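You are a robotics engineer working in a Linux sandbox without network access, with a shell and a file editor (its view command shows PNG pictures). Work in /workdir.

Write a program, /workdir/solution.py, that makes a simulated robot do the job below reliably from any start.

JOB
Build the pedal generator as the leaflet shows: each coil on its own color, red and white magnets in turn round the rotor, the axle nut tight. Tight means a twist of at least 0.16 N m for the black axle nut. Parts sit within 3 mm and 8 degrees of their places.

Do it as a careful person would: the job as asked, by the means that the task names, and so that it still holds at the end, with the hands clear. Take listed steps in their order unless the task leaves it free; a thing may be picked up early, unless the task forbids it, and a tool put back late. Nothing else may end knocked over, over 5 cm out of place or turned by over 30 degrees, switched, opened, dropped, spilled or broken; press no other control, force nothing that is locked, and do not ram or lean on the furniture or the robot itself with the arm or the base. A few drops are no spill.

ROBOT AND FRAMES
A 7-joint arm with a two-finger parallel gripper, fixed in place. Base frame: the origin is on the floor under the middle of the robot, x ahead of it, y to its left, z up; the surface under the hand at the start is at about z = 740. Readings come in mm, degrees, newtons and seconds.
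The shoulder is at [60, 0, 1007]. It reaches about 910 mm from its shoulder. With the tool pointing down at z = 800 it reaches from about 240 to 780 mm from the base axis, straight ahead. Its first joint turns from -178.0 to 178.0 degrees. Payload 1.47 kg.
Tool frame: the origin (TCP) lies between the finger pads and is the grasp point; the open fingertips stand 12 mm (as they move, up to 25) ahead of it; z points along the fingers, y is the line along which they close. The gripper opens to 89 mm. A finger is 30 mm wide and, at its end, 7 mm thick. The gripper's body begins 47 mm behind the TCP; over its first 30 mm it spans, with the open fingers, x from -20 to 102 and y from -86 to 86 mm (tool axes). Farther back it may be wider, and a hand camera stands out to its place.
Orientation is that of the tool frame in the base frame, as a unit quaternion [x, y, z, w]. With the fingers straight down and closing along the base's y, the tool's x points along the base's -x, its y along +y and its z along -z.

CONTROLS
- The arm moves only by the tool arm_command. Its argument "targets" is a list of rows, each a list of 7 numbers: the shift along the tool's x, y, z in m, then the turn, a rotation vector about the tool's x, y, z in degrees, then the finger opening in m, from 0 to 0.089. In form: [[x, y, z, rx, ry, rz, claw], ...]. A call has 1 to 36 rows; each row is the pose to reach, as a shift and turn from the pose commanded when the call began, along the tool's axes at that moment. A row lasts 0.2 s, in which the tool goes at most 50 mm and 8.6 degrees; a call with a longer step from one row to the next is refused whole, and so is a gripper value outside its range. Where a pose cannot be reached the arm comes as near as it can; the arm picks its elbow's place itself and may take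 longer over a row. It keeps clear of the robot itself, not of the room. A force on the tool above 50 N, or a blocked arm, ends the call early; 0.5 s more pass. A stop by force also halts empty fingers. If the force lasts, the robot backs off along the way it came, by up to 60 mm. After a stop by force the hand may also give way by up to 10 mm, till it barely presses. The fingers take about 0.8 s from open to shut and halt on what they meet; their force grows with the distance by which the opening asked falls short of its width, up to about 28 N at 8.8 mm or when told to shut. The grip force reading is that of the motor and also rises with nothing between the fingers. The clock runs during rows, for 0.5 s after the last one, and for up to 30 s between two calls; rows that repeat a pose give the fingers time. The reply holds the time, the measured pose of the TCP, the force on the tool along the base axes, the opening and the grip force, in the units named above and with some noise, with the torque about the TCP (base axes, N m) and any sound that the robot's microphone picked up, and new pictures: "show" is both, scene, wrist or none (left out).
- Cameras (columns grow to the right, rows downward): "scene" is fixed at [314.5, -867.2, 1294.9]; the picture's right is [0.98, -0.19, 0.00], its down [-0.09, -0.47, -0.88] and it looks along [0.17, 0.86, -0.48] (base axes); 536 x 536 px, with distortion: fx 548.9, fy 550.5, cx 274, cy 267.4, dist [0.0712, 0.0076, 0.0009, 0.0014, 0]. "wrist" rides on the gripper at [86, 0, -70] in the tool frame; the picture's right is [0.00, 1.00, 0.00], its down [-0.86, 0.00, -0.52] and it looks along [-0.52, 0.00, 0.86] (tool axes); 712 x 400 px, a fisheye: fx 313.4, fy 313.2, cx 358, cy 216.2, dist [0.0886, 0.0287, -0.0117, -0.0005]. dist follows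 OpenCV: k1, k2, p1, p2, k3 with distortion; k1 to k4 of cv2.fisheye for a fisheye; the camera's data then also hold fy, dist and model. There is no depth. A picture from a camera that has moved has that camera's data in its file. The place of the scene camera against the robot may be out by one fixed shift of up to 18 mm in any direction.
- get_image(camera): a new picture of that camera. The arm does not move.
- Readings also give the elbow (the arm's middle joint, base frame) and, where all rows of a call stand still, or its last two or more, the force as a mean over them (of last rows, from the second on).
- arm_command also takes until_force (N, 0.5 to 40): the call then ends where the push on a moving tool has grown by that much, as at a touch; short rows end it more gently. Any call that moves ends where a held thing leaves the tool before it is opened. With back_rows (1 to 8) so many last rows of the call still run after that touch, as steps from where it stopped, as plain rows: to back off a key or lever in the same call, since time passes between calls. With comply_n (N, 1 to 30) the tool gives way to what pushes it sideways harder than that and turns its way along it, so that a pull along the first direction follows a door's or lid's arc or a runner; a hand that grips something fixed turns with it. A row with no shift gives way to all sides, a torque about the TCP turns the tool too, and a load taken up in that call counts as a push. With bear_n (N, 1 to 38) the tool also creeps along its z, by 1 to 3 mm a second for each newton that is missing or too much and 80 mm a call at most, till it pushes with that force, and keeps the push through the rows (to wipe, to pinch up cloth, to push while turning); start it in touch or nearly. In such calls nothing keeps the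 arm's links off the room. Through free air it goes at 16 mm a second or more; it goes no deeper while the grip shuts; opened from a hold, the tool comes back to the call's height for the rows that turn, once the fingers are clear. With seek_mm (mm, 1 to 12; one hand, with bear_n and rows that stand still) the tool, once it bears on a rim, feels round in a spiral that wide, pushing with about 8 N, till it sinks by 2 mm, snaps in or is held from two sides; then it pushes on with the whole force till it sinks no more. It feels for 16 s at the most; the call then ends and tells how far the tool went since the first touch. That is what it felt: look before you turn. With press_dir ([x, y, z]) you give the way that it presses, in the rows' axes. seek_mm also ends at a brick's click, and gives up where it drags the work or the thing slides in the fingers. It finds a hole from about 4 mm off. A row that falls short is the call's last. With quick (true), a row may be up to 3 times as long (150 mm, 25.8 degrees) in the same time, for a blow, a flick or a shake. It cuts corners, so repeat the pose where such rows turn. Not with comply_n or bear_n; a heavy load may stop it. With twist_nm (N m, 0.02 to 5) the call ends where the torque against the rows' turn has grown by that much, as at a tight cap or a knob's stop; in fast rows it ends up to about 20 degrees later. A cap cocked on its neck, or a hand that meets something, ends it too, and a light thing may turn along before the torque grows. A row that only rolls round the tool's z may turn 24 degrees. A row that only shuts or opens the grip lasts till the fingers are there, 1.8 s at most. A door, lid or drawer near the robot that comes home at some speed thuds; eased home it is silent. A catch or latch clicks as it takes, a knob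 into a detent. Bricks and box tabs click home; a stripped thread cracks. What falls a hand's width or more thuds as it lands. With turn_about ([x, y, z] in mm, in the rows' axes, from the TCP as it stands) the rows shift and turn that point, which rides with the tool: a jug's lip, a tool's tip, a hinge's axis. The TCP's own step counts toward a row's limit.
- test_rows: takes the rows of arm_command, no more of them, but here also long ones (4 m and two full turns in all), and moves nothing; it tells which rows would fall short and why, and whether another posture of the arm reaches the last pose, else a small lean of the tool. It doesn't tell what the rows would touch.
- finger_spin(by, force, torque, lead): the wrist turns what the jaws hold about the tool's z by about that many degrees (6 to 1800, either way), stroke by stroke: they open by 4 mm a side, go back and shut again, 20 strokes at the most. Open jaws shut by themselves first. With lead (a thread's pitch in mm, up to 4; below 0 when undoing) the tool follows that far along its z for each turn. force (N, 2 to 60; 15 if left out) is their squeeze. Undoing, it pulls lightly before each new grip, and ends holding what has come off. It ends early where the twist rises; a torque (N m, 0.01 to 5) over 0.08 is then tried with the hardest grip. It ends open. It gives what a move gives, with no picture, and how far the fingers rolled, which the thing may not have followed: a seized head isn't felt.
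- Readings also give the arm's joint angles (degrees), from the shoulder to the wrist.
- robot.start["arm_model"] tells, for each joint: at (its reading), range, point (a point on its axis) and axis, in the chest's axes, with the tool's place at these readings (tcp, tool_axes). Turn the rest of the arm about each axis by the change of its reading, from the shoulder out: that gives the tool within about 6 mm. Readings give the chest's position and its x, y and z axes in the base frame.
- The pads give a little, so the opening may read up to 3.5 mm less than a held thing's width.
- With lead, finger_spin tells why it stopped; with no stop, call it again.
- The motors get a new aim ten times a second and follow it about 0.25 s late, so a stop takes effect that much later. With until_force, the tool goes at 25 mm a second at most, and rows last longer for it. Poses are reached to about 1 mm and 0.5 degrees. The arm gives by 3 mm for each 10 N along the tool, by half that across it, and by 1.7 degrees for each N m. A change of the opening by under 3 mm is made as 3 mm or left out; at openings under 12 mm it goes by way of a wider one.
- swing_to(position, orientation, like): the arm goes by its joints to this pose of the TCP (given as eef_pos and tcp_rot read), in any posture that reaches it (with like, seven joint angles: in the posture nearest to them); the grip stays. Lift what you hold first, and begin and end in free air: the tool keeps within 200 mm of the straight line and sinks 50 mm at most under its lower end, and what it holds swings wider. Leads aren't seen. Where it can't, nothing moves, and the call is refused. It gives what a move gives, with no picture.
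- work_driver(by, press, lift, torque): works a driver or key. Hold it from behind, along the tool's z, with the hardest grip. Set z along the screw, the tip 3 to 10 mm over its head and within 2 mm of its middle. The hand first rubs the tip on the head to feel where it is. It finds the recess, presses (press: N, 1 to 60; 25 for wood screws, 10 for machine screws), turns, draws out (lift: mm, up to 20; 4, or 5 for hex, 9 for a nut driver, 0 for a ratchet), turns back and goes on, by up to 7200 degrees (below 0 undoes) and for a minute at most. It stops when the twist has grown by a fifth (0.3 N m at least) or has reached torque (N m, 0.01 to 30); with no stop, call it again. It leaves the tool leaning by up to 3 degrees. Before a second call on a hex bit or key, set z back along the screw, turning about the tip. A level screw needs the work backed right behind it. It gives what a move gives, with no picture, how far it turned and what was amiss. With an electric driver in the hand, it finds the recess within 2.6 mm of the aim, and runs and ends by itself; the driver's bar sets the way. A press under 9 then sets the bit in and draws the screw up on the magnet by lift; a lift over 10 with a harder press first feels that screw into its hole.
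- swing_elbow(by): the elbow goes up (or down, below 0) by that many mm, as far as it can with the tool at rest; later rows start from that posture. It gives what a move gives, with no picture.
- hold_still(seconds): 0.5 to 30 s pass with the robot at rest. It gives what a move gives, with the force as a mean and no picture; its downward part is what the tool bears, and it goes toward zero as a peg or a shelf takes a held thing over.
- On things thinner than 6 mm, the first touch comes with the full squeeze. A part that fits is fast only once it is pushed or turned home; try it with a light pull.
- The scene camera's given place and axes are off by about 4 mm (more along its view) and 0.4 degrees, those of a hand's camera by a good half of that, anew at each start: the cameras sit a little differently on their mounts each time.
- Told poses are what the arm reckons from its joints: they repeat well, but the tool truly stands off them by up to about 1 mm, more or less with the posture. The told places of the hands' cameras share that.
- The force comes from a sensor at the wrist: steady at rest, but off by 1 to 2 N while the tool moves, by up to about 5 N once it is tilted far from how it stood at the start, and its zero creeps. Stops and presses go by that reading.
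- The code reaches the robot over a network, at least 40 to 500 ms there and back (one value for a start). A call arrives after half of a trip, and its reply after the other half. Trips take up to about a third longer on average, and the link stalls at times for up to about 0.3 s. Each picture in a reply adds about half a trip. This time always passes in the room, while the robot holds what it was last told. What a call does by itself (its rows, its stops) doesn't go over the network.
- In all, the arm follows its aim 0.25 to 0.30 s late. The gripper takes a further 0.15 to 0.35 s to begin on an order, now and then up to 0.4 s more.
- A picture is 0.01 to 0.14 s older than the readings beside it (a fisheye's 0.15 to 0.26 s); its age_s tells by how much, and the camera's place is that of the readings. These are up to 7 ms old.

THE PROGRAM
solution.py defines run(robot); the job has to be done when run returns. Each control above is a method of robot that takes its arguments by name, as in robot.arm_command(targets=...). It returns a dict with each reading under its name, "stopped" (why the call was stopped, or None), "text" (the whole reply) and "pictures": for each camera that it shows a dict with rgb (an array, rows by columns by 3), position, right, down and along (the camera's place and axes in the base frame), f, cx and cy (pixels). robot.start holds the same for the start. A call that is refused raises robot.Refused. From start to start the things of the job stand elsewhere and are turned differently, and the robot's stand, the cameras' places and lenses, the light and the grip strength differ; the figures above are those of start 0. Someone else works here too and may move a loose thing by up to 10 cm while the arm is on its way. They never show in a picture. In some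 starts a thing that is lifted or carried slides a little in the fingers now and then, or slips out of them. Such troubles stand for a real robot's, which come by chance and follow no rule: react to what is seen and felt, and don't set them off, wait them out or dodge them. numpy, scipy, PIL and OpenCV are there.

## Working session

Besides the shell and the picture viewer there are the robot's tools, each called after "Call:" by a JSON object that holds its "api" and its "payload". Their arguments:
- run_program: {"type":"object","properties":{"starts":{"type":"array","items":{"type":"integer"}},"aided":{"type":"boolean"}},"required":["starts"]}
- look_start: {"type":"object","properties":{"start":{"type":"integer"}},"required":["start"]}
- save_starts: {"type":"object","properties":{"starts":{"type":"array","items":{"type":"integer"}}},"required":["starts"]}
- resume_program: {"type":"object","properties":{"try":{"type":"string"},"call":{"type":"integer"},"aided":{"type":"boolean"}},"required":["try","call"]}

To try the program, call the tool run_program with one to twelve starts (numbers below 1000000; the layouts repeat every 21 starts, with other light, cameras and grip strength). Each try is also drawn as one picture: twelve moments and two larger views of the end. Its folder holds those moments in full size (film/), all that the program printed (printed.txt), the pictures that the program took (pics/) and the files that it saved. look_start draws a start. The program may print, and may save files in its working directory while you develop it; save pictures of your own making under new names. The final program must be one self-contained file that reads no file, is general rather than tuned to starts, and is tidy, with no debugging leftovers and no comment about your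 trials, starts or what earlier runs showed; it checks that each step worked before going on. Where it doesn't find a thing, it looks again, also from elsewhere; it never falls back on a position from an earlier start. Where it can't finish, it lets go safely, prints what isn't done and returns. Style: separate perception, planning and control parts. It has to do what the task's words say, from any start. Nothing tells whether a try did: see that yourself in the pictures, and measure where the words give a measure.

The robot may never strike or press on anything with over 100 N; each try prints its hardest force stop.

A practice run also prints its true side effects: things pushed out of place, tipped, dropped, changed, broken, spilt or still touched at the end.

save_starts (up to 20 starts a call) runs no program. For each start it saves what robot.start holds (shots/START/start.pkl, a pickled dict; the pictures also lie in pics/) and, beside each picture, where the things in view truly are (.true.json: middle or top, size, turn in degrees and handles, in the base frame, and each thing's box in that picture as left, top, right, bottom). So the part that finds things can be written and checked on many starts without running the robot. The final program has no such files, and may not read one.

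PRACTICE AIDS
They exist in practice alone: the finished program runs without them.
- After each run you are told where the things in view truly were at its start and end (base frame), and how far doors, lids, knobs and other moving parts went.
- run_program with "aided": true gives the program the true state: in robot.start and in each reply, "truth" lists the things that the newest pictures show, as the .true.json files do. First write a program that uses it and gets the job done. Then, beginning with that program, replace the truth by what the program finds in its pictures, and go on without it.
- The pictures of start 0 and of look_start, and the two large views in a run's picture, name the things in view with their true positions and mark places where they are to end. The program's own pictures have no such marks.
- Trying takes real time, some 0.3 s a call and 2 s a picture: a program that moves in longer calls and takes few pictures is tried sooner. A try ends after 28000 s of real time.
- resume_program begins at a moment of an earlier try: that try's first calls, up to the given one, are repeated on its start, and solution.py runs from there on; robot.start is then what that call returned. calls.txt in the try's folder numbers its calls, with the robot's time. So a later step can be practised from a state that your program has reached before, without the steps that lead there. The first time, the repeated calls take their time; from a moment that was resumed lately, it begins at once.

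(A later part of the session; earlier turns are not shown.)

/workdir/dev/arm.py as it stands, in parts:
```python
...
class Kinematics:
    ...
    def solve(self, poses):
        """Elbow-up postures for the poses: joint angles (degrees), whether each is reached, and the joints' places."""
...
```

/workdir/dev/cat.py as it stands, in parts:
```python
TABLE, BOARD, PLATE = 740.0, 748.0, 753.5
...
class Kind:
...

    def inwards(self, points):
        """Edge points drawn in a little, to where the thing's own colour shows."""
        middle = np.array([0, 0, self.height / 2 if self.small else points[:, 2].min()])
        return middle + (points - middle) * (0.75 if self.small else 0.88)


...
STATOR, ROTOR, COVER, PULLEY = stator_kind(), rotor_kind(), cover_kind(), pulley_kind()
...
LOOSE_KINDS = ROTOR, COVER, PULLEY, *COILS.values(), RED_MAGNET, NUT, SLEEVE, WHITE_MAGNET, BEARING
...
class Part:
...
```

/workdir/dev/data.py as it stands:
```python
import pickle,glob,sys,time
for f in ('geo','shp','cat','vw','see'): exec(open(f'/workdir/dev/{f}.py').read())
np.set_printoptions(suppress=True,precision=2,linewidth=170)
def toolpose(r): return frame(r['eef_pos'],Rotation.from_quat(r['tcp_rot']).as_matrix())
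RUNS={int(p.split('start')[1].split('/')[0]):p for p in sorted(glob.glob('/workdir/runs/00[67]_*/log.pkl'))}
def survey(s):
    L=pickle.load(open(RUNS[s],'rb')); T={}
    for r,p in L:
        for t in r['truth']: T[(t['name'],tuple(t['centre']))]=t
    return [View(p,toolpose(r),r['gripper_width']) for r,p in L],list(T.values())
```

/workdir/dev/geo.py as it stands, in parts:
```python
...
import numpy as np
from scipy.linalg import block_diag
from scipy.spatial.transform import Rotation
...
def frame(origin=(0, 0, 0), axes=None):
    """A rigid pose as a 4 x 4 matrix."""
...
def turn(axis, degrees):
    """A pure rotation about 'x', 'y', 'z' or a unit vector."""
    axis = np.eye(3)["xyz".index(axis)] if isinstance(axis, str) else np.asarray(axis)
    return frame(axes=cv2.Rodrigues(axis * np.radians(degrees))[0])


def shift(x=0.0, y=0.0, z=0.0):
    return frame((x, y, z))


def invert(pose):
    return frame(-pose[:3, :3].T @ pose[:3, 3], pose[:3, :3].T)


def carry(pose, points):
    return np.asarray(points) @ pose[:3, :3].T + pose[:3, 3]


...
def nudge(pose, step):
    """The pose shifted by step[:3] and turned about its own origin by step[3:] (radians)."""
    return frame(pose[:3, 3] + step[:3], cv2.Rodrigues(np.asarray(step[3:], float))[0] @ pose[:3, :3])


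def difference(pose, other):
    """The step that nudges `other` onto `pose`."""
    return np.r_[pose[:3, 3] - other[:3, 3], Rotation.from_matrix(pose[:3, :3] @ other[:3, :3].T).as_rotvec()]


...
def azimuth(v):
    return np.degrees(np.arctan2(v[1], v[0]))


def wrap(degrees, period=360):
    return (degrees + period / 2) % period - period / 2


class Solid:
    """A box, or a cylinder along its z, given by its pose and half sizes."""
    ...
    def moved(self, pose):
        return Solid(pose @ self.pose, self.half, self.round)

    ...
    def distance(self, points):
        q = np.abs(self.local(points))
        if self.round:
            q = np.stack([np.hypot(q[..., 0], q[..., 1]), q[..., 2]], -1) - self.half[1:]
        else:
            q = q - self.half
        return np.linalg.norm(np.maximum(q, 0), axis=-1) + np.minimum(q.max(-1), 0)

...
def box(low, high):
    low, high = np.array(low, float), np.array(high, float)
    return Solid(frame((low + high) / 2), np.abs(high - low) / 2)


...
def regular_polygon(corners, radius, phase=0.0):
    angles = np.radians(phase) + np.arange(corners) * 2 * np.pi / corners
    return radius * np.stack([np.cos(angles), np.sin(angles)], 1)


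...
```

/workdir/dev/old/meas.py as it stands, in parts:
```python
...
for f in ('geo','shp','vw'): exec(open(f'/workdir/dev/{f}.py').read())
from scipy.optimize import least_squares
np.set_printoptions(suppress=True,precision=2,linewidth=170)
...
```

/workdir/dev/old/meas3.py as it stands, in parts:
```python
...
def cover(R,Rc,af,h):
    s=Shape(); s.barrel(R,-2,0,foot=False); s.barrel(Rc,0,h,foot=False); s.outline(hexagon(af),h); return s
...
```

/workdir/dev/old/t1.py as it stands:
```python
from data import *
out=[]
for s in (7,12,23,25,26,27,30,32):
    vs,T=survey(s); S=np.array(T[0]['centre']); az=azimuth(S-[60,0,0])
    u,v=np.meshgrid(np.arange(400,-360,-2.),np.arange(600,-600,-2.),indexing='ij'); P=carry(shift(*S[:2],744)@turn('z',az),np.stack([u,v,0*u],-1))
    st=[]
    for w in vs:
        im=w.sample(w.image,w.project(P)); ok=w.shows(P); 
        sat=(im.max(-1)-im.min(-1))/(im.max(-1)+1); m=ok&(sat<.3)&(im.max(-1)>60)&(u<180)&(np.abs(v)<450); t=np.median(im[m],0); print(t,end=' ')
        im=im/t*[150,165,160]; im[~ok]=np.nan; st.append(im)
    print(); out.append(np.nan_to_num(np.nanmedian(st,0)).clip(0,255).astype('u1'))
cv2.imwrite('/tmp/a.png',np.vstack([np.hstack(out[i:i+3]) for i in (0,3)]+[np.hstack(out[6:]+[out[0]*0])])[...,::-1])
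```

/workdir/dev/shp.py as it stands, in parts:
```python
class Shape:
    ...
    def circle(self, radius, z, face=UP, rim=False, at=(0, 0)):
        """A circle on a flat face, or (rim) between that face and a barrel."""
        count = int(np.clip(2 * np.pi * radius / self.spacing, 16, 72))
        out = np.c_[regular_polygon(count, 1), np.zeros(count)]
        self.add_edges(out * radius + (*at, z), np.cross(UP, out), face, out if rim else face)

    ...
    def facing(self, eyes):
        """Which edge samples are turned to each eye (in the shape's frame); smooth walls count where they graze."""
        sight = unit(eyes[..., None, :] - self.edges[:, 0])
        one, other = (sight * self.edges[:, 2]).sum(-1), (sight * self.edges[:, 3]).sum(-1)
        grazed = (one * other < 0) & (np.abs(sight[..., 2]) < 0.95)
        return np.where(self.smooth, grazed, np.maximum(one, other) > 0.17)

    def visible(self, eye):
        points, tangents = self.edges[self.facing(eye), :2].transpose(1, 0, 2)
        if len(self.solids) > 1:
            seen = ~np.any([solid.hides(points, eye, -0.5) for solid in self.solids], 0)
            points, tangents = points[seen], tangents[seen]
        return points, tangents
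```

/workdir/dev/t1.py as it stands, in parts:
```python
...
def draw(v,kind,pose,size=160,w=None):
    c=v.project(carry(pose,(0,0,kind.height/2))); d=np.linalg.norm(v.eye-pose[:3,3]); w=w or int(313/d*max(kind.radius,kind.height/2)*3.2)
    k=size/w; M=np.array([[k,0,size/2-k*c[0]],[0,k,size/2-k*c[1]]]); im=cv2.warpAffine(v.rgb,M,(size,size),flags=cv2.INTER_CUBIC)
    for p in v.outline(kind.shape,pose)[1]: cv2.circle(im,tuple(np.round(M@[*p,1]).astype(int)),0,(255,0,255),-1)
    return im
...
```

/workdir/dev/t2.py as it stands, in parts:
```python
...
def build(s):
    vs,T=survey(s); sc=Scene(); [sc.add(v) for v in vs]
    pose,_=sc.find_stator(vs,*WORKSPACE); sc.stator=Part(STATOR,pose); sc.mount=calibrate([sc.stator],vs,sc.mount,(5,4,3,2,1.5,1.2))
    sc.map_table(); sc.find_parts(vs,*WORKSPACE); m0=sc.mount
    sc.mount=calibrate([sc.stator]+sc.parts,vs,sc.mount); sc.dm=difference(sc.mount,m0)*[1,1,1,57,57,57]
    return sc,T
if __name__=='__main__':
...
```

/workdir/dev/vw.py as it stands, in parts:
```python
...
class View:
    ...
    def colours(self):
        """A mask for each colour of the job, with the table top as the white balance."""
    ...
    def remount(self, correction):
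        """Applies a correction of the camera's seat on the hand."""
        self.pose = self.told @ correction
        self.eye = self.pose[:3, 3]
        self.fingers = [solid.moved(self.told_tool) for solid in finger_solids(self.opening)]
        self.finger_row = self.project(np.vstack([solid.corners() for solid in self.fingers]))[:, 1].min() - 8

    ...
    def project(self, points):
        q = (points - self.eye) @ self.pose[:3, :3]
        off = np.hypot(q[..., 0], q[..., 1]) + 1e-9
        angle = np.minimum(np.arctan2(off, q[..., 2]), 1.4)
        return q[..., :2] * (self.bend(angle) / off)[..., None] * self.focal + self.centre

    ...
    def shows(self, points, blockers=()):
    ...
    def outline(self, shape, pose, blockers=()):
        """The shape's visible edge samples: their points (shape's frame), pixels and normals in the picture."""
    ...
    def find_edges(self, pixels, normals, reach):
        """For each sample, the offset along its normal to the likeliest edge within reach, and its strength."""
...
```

View /tmp/a.png

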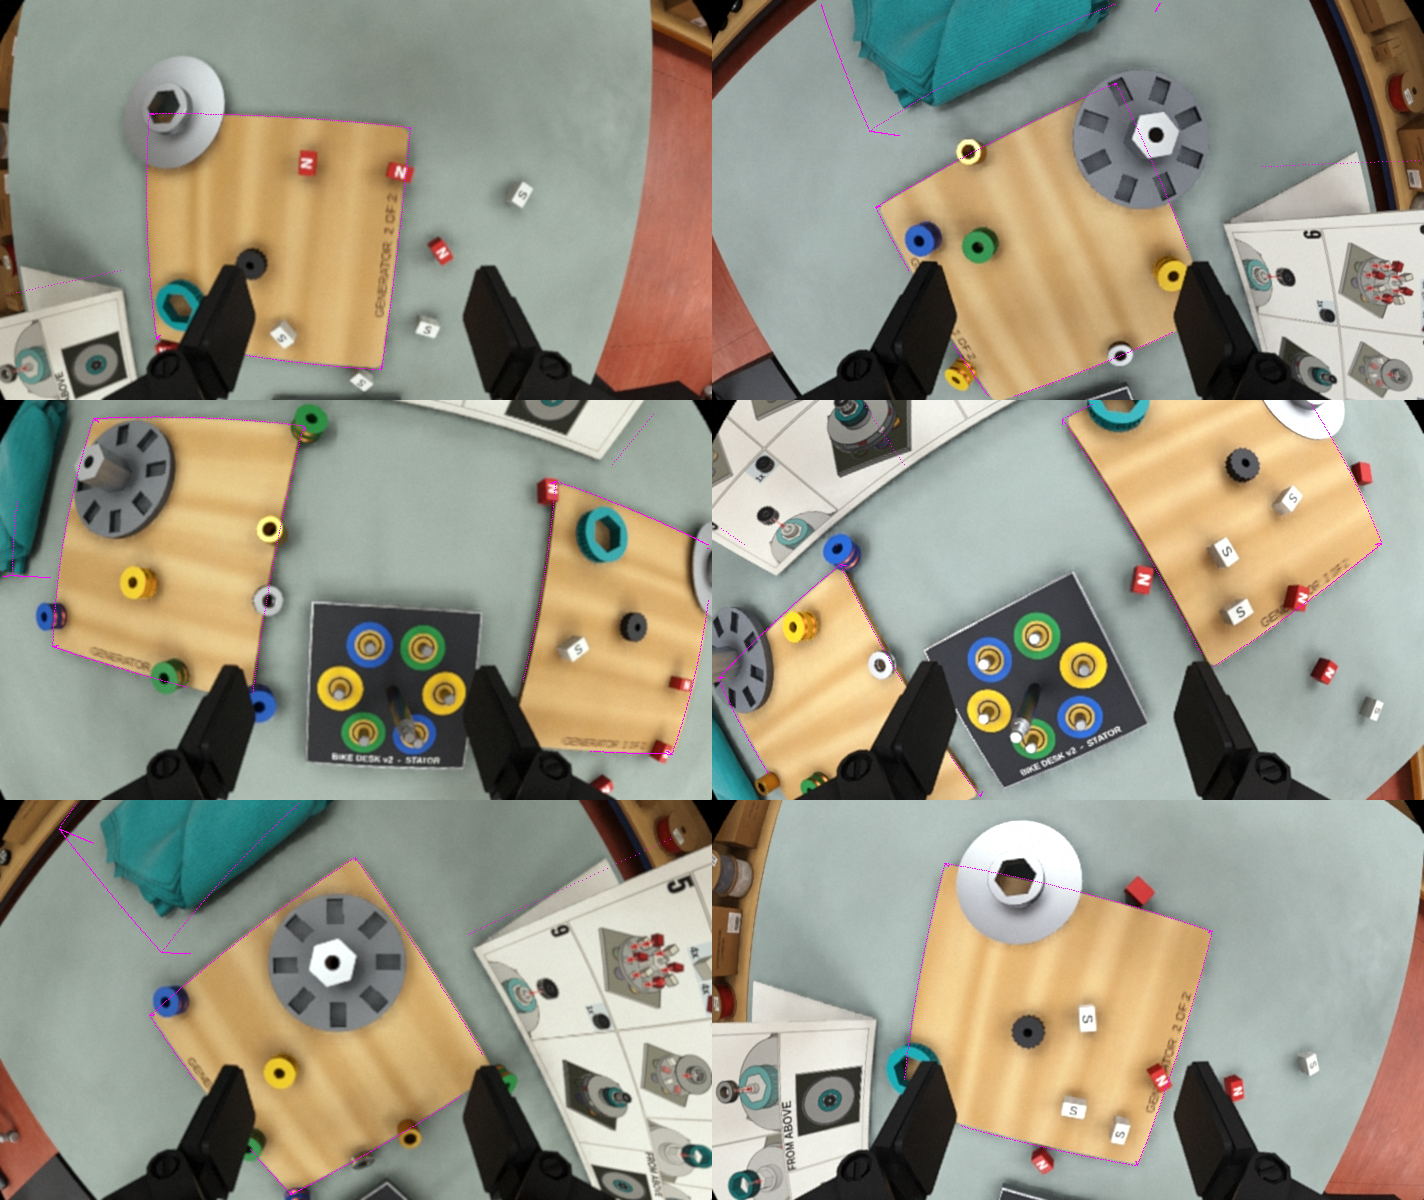

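```bash
cd /workdir/dev
cat > see.py <<'E'
WORKSPACE = (-120, -900), (960, 640)
SURE, LIKELY = 0.5, 0.33    # agreements at which a thing is taken as found at once, or for want of a better spot


def stiffness(spread, axes=np.eye(3)):
    """How firmly a pose is known: spreads along and about these axes (mm, degrees), as an information matrix."""
    both = np.kron(np.eye(2), axes)
    return both @ np.diag(np.r_[spread[:3], np.radians(spread[3:])] ** -2.0) @ both.T


FLAT = stiffness((30, 30, 0.01, 0.01, 0.01, 30))
TILTED = stiffness((30, 30, 0.1, 15, 15, 30))
SLIDING = stiffness((1, 1, 0.01, 0.01, 0.01, 0.01))
FREE = stiffness((30, 30, 30, 5, 5, 30))


def refine(shape, pose, view, prior, reaches=(3, 3, 2, 1.5, 1.2), blockers=(), expected=None):
    """Fits a pose to the edges in a view; the prior holds it near the first pose, or near expected(pose)."""
    first = pose
    for reach in reaches:
        points, pixels, normals = view.outline(shape, pose, blockers)
        if len(points) < 8:
            break
        offsets, strengths = view.find_edges(pixels, normals, reach)
        points = carry(pose, points)
        slopes = ((view.project(points + 0.1 * np.eye(3)[:, None]) - pixels) * normals).sum(-1).T * 10
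        rows = np.hstack([slopes, np.cross(points - pose[:3, 3], slopes)])
        pull, step = prior @ difference(expected(pose) if expected else first, pose), np.zeros(6)
        for _ in range(4):
            weights = strengths ** 2 / (1 + ((offsets - rows @ step) / (reach / 3)) ** 2)
            step = np.linalg.solve(rows.T @ (rows * weights[:, None]) + prior, rows.T @ (weights * offsets) + pull)
        pose = nudge(pose, step)
    return pose


def agreement(view, kind, pose, blockers=()):
    """How well the view shows this thing's edges and colour at this pose (0 to 1), and how much of it is in sight."""
    points, pixels, normals = view.outline(kind.shape, pose, blockers)
    if len(points) < 8:
        return 0.0, 0.0
    offsets, strengths = view.find_edges(pixels, normals, 1.5)
    edges = np.mean(strengths * np.exp(-(offsets / 0.9) ** 2))
    colour = view.sample(view.colours[kind.colour], view.project(carry(pose, kind.inwards(points)))).mean()
    return edges * (0.5 + min(colour, 0.5)), len(points) / len(kind.shape.visible(carry(invert(pose), view.eye))[0])


def mean_agreement(views, kind, pose, blockers=()):
    """The agreement of several views, each of which may see the thing a millimetre or two off; close ones count more."""
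    scores, weights = np.array([agreement(view, kind, refine(kind.shape, pose, view, SLIDING, (3, 1.5), blockers), blockers)
                                for view in views]).T
    weights = weights * [(300 / np.linalg.norm(view.eye - pose[:3, 3])) ** 2 for view in views]
    return scores @ weights / (weights.sum() + 0.03)


def resting(kind, pose, level):
    """The pose, raised or lowered till the thing's lowest point is on this level."""
    lowest = pose[2, 3] if kind is STATOR else carry(pose, kind.shape.edges[:, 0])[:, 2].min()
    return shift(z=level - lowest) @ pose


@cache
def stances(kind):
    """The ways a thing may rest on level 0 with its middle over the origin, and which of them are flat."""
    tilts = range(0, 91, 15) if kind.small else {STATOR: [0], PULLEY: [0, 10, 20]}.get(kind, [0, 7])
    spins = np.arange(0, 360 / kind.symmetry, 15 if kind.small else 5) if kind.symmetry else [0]
    poses, flat = [], []
    for tilt in tilts:
        for bearing in range(0, 180 if tilt == 90 else 360, 15 if tilt > 20 else 45 if tilt else 360):
            for spin in spins:
                pose = turn("z", bearing) @ turn("x", tilt) @ turn("z", spin) @ shift(z=-kind.height / 2)
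                poses.append(resting(kind, pose, 0))
                flat.append(tilt == 0 or (tilt == 90 and spin % 90 == 0))
    return np.array(poses), np.array(flat)


def scan(kind, poses, views, spot, radius, step):
    """Slides each pose over a grid round the spot; gives its best score and where that is."""
    grid = np.mgrid[-radius:radius + 0.1:step, -radius:radius + 0.1:step, 0:1].reshape(3, -1).T
    grid = grid[np.linalg.norm(grid, axis=1) <= radius + 0.1]
    axes, origins = poses[:, :3, :3], poses[:, :3, 3] + (*spot[:2], 0)
    total = np.zeros((len(poses), len(grid)))
    for view in views:
        which, sample = np.nonzero(kind.shape.facing(np.einsum("sji,sj->si", axes, view.eye - origins)))
        thinning = max(1, len(which) // (60 * len(poses)))
        which, edges = which[::thinning], kind.shape.edges[sample[::thinning]]
        points, ahead, inner = (view.project(np.einsum("sij,sj->si", axes[which], local) + origins[which])
                                for local in (edges[:, 0], edges[:, 0] + 0.2 * edges[:, 1], kind.inwards(edges[:, 0])))
        direction = np.round(np.arctan2(*((ahead - points) * (1, -1)).T) * 8 / np.pi).astype(int) % 8
        height, width = view.rgb.shape[:2]
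        slide = np.round(view.project(spot + grid) - view.project(spot)).astype(int) @ (1, width)
        firsts, counts = np.searchsorted(which, np.arange(len(poses))), np.bincount(which)[:, None]
        for image, pixels, plane, weight in ((view.edge_maps, points, direction, 1 / 255),
                                             (view.colours[kind.colour], inner, 0, 0.2)):
            index = np.round(pixels).astype(int) @ (1, width) + plane * height * width
            total += weight * np.add.reduceat(image.take(index[:, None] + slide, mode="clip"), firsts, dtype=np.int32) / counts
    return total.max(1), grid[total.argmax(1)] + (*spot[:2], 0)


def nearest_views(views, kind, spot, blockers=()):
    """The closest views that show most of a thing at this spot."""
    rim = spot + np.c_[regular_polygon(12, kind.radius), np.zeros(12)]
    shares = [view.shows(rim, blockers).mean() for view in views]
    ranked = sorted((np.linalg.norm(view.eye - spot) / share ** 2, k)
                    for k, (view, share) in enumerate(zip(views, shares)) if share > 0.45)
    return [views[k] for distance, k in ranked[:3] if distance < 2.5 * ranked[0][0]]


def locate(kind, views, spot, radius, levels=(TABLE, BOARD), blockers=(), doubt=lambda part: 0.0):
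    """The likeliest pose of a thing near the spot, and how well the views agree with it."""
    views = nearest_views(views, kind, spot, blockers)
    if not views:
        return None, 0.0
    poses, flat = stances(kind)
    level = np.r_[np.repeat(levels, flat.sum()), np.full((~flat).sum(), levels[0])]
    poses = np.concatenate([poses[flat]] * len(levels) + [poses[~flat]])
    poses[:, 2, 3] += level
    flat = np.arange(len(poses)) < flat.sum() * len(levels)
    fine = np.linalg.norm(views[0].eye - spot) < 230
    scores, places = scan(kind, poses, views[:1 if fine else 2], spot, radius, (1 if kind.small else 1.5) * (1.3 if fine else 2))
    results = []
    for group in [flat & (level == one) for one in levels] + [~flat]:
        for k in [k for k in np.argsort(-scores) if group[k]][:3]:
            def expected(pose):
                return resting(kind, frame(pose[:3, 3], poses[k, :3, :3]) if flat[k] else pose, level[k])

            pose = refine(kind.shape, frame(places[k]) @ poses[k], views[0], FLAT if flat[k] else TILTED,
                          blockers=blockers, expected=expected)
            score = mean_agreement(views, kind, pose, blockers) - 0.025 * (not flat[k]) - doubt(Part(kind, pose))
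            results.append((pose, score))
    return max(results, key=lambda result: result[1])


def camera_correction(sightings):
    """The change of the camera's seat on the hand with which these sightings (view, pose) of the stator agree best."""
    def misfit(unknown):
        correction, stator = nudge(np.eye(4), unknown[:6]), shift(*unknown[6:8], TABLE) @ turn("z", unknown[8])
        errors = [difference(view.told @ correction @ invert(view.pose) @ pose, stator) / (0.7, 0.7, 0.5, 0.004, 0.004, 0.003)
                  for view, pose in sightings]
        return np.concatenate(errors + [unknown[:6] / (1.3, 1.3, 4, 0.0025, 0.0025, 0.0025)])

    last = sightings[-1][1]
    return nudge(np.eye(4), least_squares(misfit, np.r_[np.zeros(6), last[:2, 3], azimuth(last[:, 0])], loss="soft_l1", f_scale=2).x[:6])


class Floor:
    """A map of the table in cells of 2 mm, which tells how many of the views show a colour at each cell."""

    def __init__(self, views, low, high, z):
        self.low, self.views = np.array(low[:2], float), views
        x, y = np.mgrid[low[0]:high[0]:2.0, low[1]:high[1]:2.0]
        self.points = np.dstack([x, y, np.full(x.shape, z)])
        self.pixels = [view.project(self.points).astype(np.float32) for view in views]
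        self.weights = [view.shows(self.points) * (400 / np.linalg.norm(self.points - view.eye, axis=-1)) ** 2 for view in views]
        self.cover = sum(self.weights)

    def share(self, colour):
        seen = sum(view.sample(view.colours[colour], pixels) * weights
                   for view, pixels, weights in zip(self.views, self.pixels, self.weights))
        return np.float32(seen / (self.cover + 0.1))

    def outside(self, solids, margin):
        free = np.ones(self.cover.shape, bool)
        for solid in solids:
            reach = np.linalg.norm(solid.half) + margin
            first, last = np.int32(np.maximum((solid.pose[:2, 3] - self.low + [[-reach], [reach]]) / 2, 0))
            near = slice(first[0], last[0] + 1), slice(first[1], last[1] + 1)
            free[near] &= solid.distance(self.points[near]) > margin
        return free

    def blobs(self, mask, least_area):
        """The points of each connected patch of the mask that covers at least this area, the largest first."""
        mask = cv2.morphologyEx(np.uint8(mask), cv2.MORPH_OPEN, np.ones((3, 3)))
        _, labels, stats, _ = cv2.connectedComponentsWithStats(mask)
        areas = 4 * stats[:, cv2.CC_STAT_AREA]
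        return [self.points[labels == k][:, :2] for k in np.argsort(-areas) if k and areas[k] > least_area]

    def peaks(self, kind, allowed=True):
        """Spots where the kind's colour gathers in about its size, the likeliest first."""
        share, size = self.share(kind.colour) * allowed, kind.radius / 2
        inner, outer = (cv2.blur(cv2.blur(share, (n, n)), (n // 2 | 1,) * 2) for n in (int(1.5 * size) | 1, int(3.5 * size) | 1))
        spots, response = [], np.float32((inner - outer) * allowed)
        while len(spots) < kind.count + 5 and response.max() > 0.05:
            cell = np.unravel_index(response.argmax(), response.shape)
            spots.append(self.points[cell])
            cv2.circle(response, cell[::-1], int(0.65 * kind.radius) + 3, 0, -1)
        return spots


def box_round(points, top):
    (x, y), (length, width), angle = cv2.minAreaRect(np.float32(points))
    corner = np.array([length / 2 + 1, width / 2 + 1])
    return box((*-corner, TABLE - 20), (*corner, top)).moved(shift(x, y) @ turn("z", angle))


def leaflet_solid(points, stator):
    """The leaflet on its stand, from the straight foot of the white patch that it makes on the map."""
    towards, best = azimuth(points.mean(0) - stator[:2]), (0,)
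    for bearing in towards + np.arange(-45, 45, 0.5):
        depth = points @ turn("z", bearing)[:2, 0]
        rise = np.convolve(np.bincount(np.int32(depth - depth.min())), np.r_[np.ones(5), -np.ones(5)])
        best = max(best, (rise.max(), bearing, depth.min() + rise.argmax() - 5))
    _, bearing, foot = best
    depth, across = (points @ turn("z", bearing)[:2, :2]).T
    across = across[(depth > foot) & (depth < foot + 25)]
    base = turn("z", bearing) @ shift(foot, 0, TABLE) @ turn("y", 28)
    return box((0, across.min() - 5, -150), (300, across.max() + 5, 330)).moved(base)


class Scene:
    """What is known of the table: the views taken, the parts found and what stands in the way."""

    def __init__(self):
        self.views, self.correction = [], np.eye(4)
        self.stator, self.parts, self.boards, self.fixtures = None, [], [], []
        self.table_edge = None

    def add(self, view):
        view.remount(self.correction)
        self.views.append(view)

    def of_kind(self, kind):
        return [part for part in self.parts if part.kind is kind]

    def solids(self, without=()):
        own = [solid for part in (self.stator, *self.parts) if part not in without for solid in part.solids]
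        return own + self.boards + self.fixtures

    def blockers(self, part, spot):
        """The solids of other parts that could hide something at this spot."""
        return [solid for other in (self.stator, *self.parts) if other is not part
                and np.linalg.norm(other.centre - spot) < other.kind.radius + 70 for solid in other.solids]

    def sight_stator(self, view, low, high):
        """The stator's pose as this view alone shows it, or None."""
        for spot in Floor([view], low, high, PLATE).peaks(STATOR)[:3]:
            pose, _ = locate(STATOR, [view], spot, 30, (TABLE,))
            if pose is not None:
                pose = refine(STATOR.shape, pose, view, FREE, (5, 4, 3, 2, 1.5, 1.2))
                score, in_sight = agreement(view, STATOR, pose)
                if score > SURE and in_sight > 0.4:
                    return pose

    def calibrate(self, near):
        """Finds the stator in each view, and corrects the camera's seat by the sightings that agree most."""
        sightings = [(view, self.sight_stator(view, near - 220, near + 220)) for view in self.views]
        sightings = [(view, pose) for view, pose in sightings if pose is not None]
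        if not sightings:
            return False
        groups = [[one for one in sightings if np.linalg.norm(difference(one[1], pose)[:3]) < 15] for _, pose in sightings]
        group = max(groups, key=len)
        group = [(view, STATOR.nearest_alike(pose, group[0][1])) for view, pose in group]
        self.correction = camera_correction(group)
        view, pose = sightings[-1]
        pose = view.told @ self.correction @ invert(view.pose) @ pose
        for one in self.views:
            one.remount(self.correction)
        self.stator = Part(STATOR, refine(STATOR.shape, shift(*pose[:2, 3], TABLE) @ turn("z", azimuth(pose[:, 0])), view, FLAT))
        self.dbg = [np.round(difference(v.pose @ invert(v.told) @ p, self.stator.pose)[:3], 1) for v, p in group]
        return True

    def map_table(self):
        """Finds the boards, the cloth, the leaflet and the edge of the table in all the views."""
        floor = Floor(self.views, *WORKSPACE, BOARD - 2)
        wood, table = floor.share("wood"), floor.share("table")
        self.table_edge = cv2.convexHull(np.float32(floor.blobs(wood + table > 0.6, 0)[0]))
        self.boards = [box_round(points, BOARD) for points in floor.blobs(self.on_table(floor) & (wood > 0.6), 12000)]
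        self.fixtures = [box_round(points, TABLE + 50) for points in floor.blobs(floor.share("teal") > 0.6, 5000)]
        far = np.linalg.norm(floor.points[..., :2], axis=-1) > 500
        paper = cv2.morphologyEx(np.uint8(far & (floor.share("white") > 0.4)), cv2.MORPH_CLOSE, np.ones((5, 5)))
        ahead = [points for points in floor.blobs(paper, 5000) if np.ptp(points, axis=0).max() > 200]
        self.fixtures += [leaflet_solid(points, self.stator.centre) for points in ahead[:1]]

    def on_table(self, floor):
        corners = np.int32((self.table_edge[:, 0] - floor.low)[:, ::-1] / 2)
        return cv2.erode(cv2.fillConvexPoly(np.zeros(floor.cover.shape, np.uint8), corners, 1), np.ones((7, 7))) > 0

    def rest_doubt(self, part):
        """How unlikely it is that a part rests like this, given where the boards are."""
        inset = -min([99.0] + [Solid(board.pose, (*board.half[:2], 500)).distance(part.centre) for board in self.boards])
        if not part.flat:
            return 0.1 * (inset > 5 or inset < -part.kind.radius - 8)
        on_board = resting(part.kind, part.pose, BOARD)[2, 3] < part.pose[2, 3] + 1
        return 0.15 * (inset < -3 if on_board else inset > 0)

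    def find(self, kind, floor):
        """Adds the parts of this kind that are still unknown and that the map's views show."""
        allowed = self.on_table(floor) & floor.outside([s for s in self.solids() if s not in self.boards], 4)
        found = []
        for spot in floor.peaks(kind, allowed):
            if sum(score > SURE for _, score in found) >= kind.count - len(self.of_kind(kind)):
                break
            found.append(locate(kind, floor.views, spot, 12 if kind.small else 18,
                                blockers=self.blockers(None, spot), doubt=self.rest_doubt))
        for pose, score in sorted(found, key=lambda one: -one[1]):
            if score > LIKELY and len(self.of_kind(kind)) < kind.count:
                part = Part(kind, pose)
                if all(np.linalg.norm(part.centre - other.centre) > 13 for other in self.parts):
                    self.parts.append(part); part.score = score

    def find_parts(self, views, low, high):
        floor = Floor(views, low, high, BOARD + 8)
        for kind in LOOSE_KINDS:
            if len(self.of_kind(kind)) < kind.count:
                self.find(kind, floor)
E
python3 - <<'E'
g=open('geo.py').read().replace('from scipy.linalg import block_diag','from scipy.optimize import least_squares'); open('geo.py','w').write(g)
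c=open('cat.py').read()
c=c.replace('''    def inwards(''','''    def nearest_alike(self, pose, other):
        """The pose, turned about its axis to the like-looking one that is nearest to the other pose."""
        twist = azimuth((invert(pose) @ other)[:, 0])
        return pose @ turn("z", twist - wrap(twist, 360 / self.symmetry) if self.symmetry else twist)

    def inwards(''')
open('cat.py','w').write(c)
t=open('t2.py').read()
a=t.index('    pose,_=sc.find_stator'); b=t.index('    return sc,T')
t=t[:a]+"    sc.calibrate(np.array(T[0]['centre'])); sc.map_table(); sc.find_parts(vs,*WORKSPACE); sc.dm=difference(sc.correction,np.eye(4))*[1,1,1,57,57,57]; print('  ',*sc.dbg)\n"+t[b:]
t=t.replace(">1.8 or",">2.5 or")
open('t2.py','w').write(t)
E
rm /tmp/a*.png; (python3 t2.py 7 12 22 23 24 25 > /tmp/o1 2>&1 & python3 t2.py 26 27 29 30 31 32 > /tmp/o2 2>&1; wait); cat /tmp/o1 /tmp/o2; python3 -c "
import cv2,numpy as np
cv2.imwrite('/tmp/a.png',np.vstack([cv2.imread('/tmp/a7.png'),cv2.imread('/tmp/a26.png')]))"
```

```text
   [-0.1 -0.2  0. ] [ 0.3  0.5 -0.1] [0.  0.  0.1]
7 20 20s leaf 446 2 [ 0.21  0.89  0.74 -0.15  0.02 -0.01] scores [0.36 0.42 0.5  0.58]
     med err [ 0.09 -0.7  -0.  ] [0.52 0.7  0.15]
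   [ 0.1 -0.1 -0. ] [-0.   0.1 -0.1] [0.1 0.1 0.1]
12 20 15s leaf 443 2 [ 0.06  0.08 -0.15 -0.07 -0.2  -0.09] scores [0.53 0.53 0.57 0.57]
     med err [-0.03  1.28 -0.  ] [0.34 1.28 0.2 ]
   [-0.3 -1.   0.4] [ 0.   0.1 -1.9] [ 0.1 -0.5  0.5] [0.1 0.  0. ]
22 20 18s leaf 441 2 [ 3.04  1.02 -0.95  0.05 -0.09 -0.03] scores [0.39 0.52 0.53 0.56]
     med err [ 0.72 -0.52  0.25] [0.72 0.68 0.5 ]
   [ 40.3 -42.5   0.1] [ 40.  -42.8  -0.1]
23 20 20s leaf 440 2 [-1.57 -0.24 -2.53 -0.01 -0.1   0.02] scores [0.5  0.53 0.54 0.55]
     yellow coil [ 542. -244.  758.] 0 | yellow coil [ 3.54  1.05 -0.  ] 0 0.56
     north magnet [ 114. -462.  748.] 0 | red magnet [0.62 2.53 0.5 ] 0 0.56
     stator plate [ 340. -350.  794.] 0 | white magnet [-77.37 -97.8  -45.5 ] 0 0.57
     med err [ 0.23  0.49 -0.  ] [0.72 0.78 0.35]
   [-0.5  0.2 -0.2] [-0.2 -0.2 -0.4] [-0.2 -0.2  0.2] [ 0.  -0.1  0.2]
24 20 19s leaf 440 2 [-0.53  1.35 -2.75  0.03 -0.01  0.08] scores [0.45 0.51 0.55 0.56]
     med err [ 1.55  0.02 -0.  ] [1.55 0.35 0.2 ]
   [0.4 0.9 0.3] [-0.1  0.9  0. ] [ 0.   0.7 -0.1] [ 0.1 -0.  -0.1]
25 20 17s leaf 452 2 [ 1.69 -0.69  6.06  0.    0.18  0.04] scores [0.39 0.55 0.56 0.57]
     med err [ 0.72  0.68 -0.  ] [0.72 0.68 0.2 ]
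   [ 2.3  1.5 -4.5] [ 0.3 -0.1  1.1] [-2.3  0.7 -3.8] [-2.3  2.5  3.8]
26 19 29s leaf 440 2 [-0.3  -0.8  -4.69 -0.28  0.02  0.03] scores [0.33 0.38 0.39 0.39]
     yellow coil [555. 135. 758.] 0 | yellow coil [-3.02 -3.15 -7.  ] 3 0.38
     green coil [723.   2. 755.] 23 | green coil [-4.93 -3.53 -0.01] 24 0.39
     blue coil [469.   0. 755.] 22 | blue coil [ 0.42 -3.2  -0.33] 21 0.43
     blue coil [501. 253. 758.] 0 | blue coil [-0.16 -2.29 -8.  ] 0 0.45
     brass axle sleeve [619.  11. 759.] 0 | sleeve [-2.56 -2.77 -0.15] 0 0.46
     magnet rotor [655. 187. 774.] 0 | rotor [-0.77 -2.56 -0.15] 0 0.43
     north magnet [ 712. -230.  748.] 0 | red magnet [-4.23 -0.21  0.5 ] 0 0.39
     north magnet [ 553. -449.  756.] 0 | red magnet [-1.46 -0.06 -1.2 ] 90 0.43
     med err [-1.22 -1.39 -0.  ] [1.22 2.08 0.5 ]
   [-0.7  0.8  0.2] [-0.7  0.3 -0. ] [-0.7  0.   0. ] [ 0.2 -0.  -0.1]
27 20 19s leaf 444 2 [ 0.14 -0.87  2.77 -0.08  0.18  0.1 ] scores [0.48 0.53 0.55 0.56]
     med err [-0.36  0.45  0.31] [0.36 0.45 0.34]
   [ 0.3 -0.5  0.2] [ 0.5  0.  -0.5] [ 0.  -0.4  0.1] [-0.1  0.1  0. ]
29 20 26s leaf 446 2 [ 3.2   0.64 -3.57 -0.07 -0.01 -0.03] scores [0.4  0.44 0.49 0.53]
     med err [ 0.44  0.19 -0.  ] [0.46 0.38 0.15]
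   [-0.1  1.   0.5] [ 0.2  1.  -0.2] [ 0.   0.5 -0.3] [ 0.2 -0.  -0.1]
30 20 20s leaf 440 2 [ 2.55  2.48 -2.43 -0.12 -0.05 -0.01] scores [0.4  0.54 0.56 0.56]
     med err [-0.2  -1.17  0.02] [0.28 1.17 0.34]
   [ 0.4 -1.   0.1] [ 0.1 -0.4 -0.3] [ 0.1 -0.8 -0. ] [-0.1  0.1  0.1]
31 20 20s leaf 442 2 [-0.11  0.31 -0.31  0.05  0.09  0.04] scores [0.43 0.49 0.55 0.56]
     med err [-1.1  -0.39  0.18] [1.1  0.42 0.43]
   [-0.2  0.5  0.3] [ 0.2  1.  -0.8] [-0.4 -0.2  0. ] [0.1 0.  0.2]
32 20 18s leaf 447 2 [ 0.73  1.83  0.2  -0.01 -0.13 -0.05] scores [0.53 0.54 0.6  0.61]
     med err [0.06 0.59 0.12] [0.32 0.59 0.15]
```

```bash
cd /workdir/dev
cat > t3.py <<'E'
from t1 import *
vs,T=survey(26); sc=Scene(); near=np.array(T[0]['centre']); out=[]
for v in vs:
    p=sc.sight_stator(v,near-220,near+220)
    if p is not None: print(p[:3,3],p[:3,2]*57,agreement(v,STATOR,p)); out.append(draw(v,STATOR,p,400,210))
cv2.imwrite('/tmp/b.png',np.hstack(out[:4])[...,::-1])
E
python3 t3.py
```

```text
[ 506.41 -114.72  731.53] [-0.59  0.24 57.  ] (np.float64(0.7505410247451952), 1.0)
[ 501.62 -116.86  736.35] [-1.05  1.33 56.97] (np.float64(0.5278676952541258), 0.9935064935064936)
[ 500.22 -116.64  731.15] [ 0.2   0.35 57.  ] (np.float64(0.7318479118825242), 0.946875)
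[ 501.38 -116.22  739.89] [ 1.17 -1.03 56.98] (np.float64(0.5080945889170981), 1.0)
```

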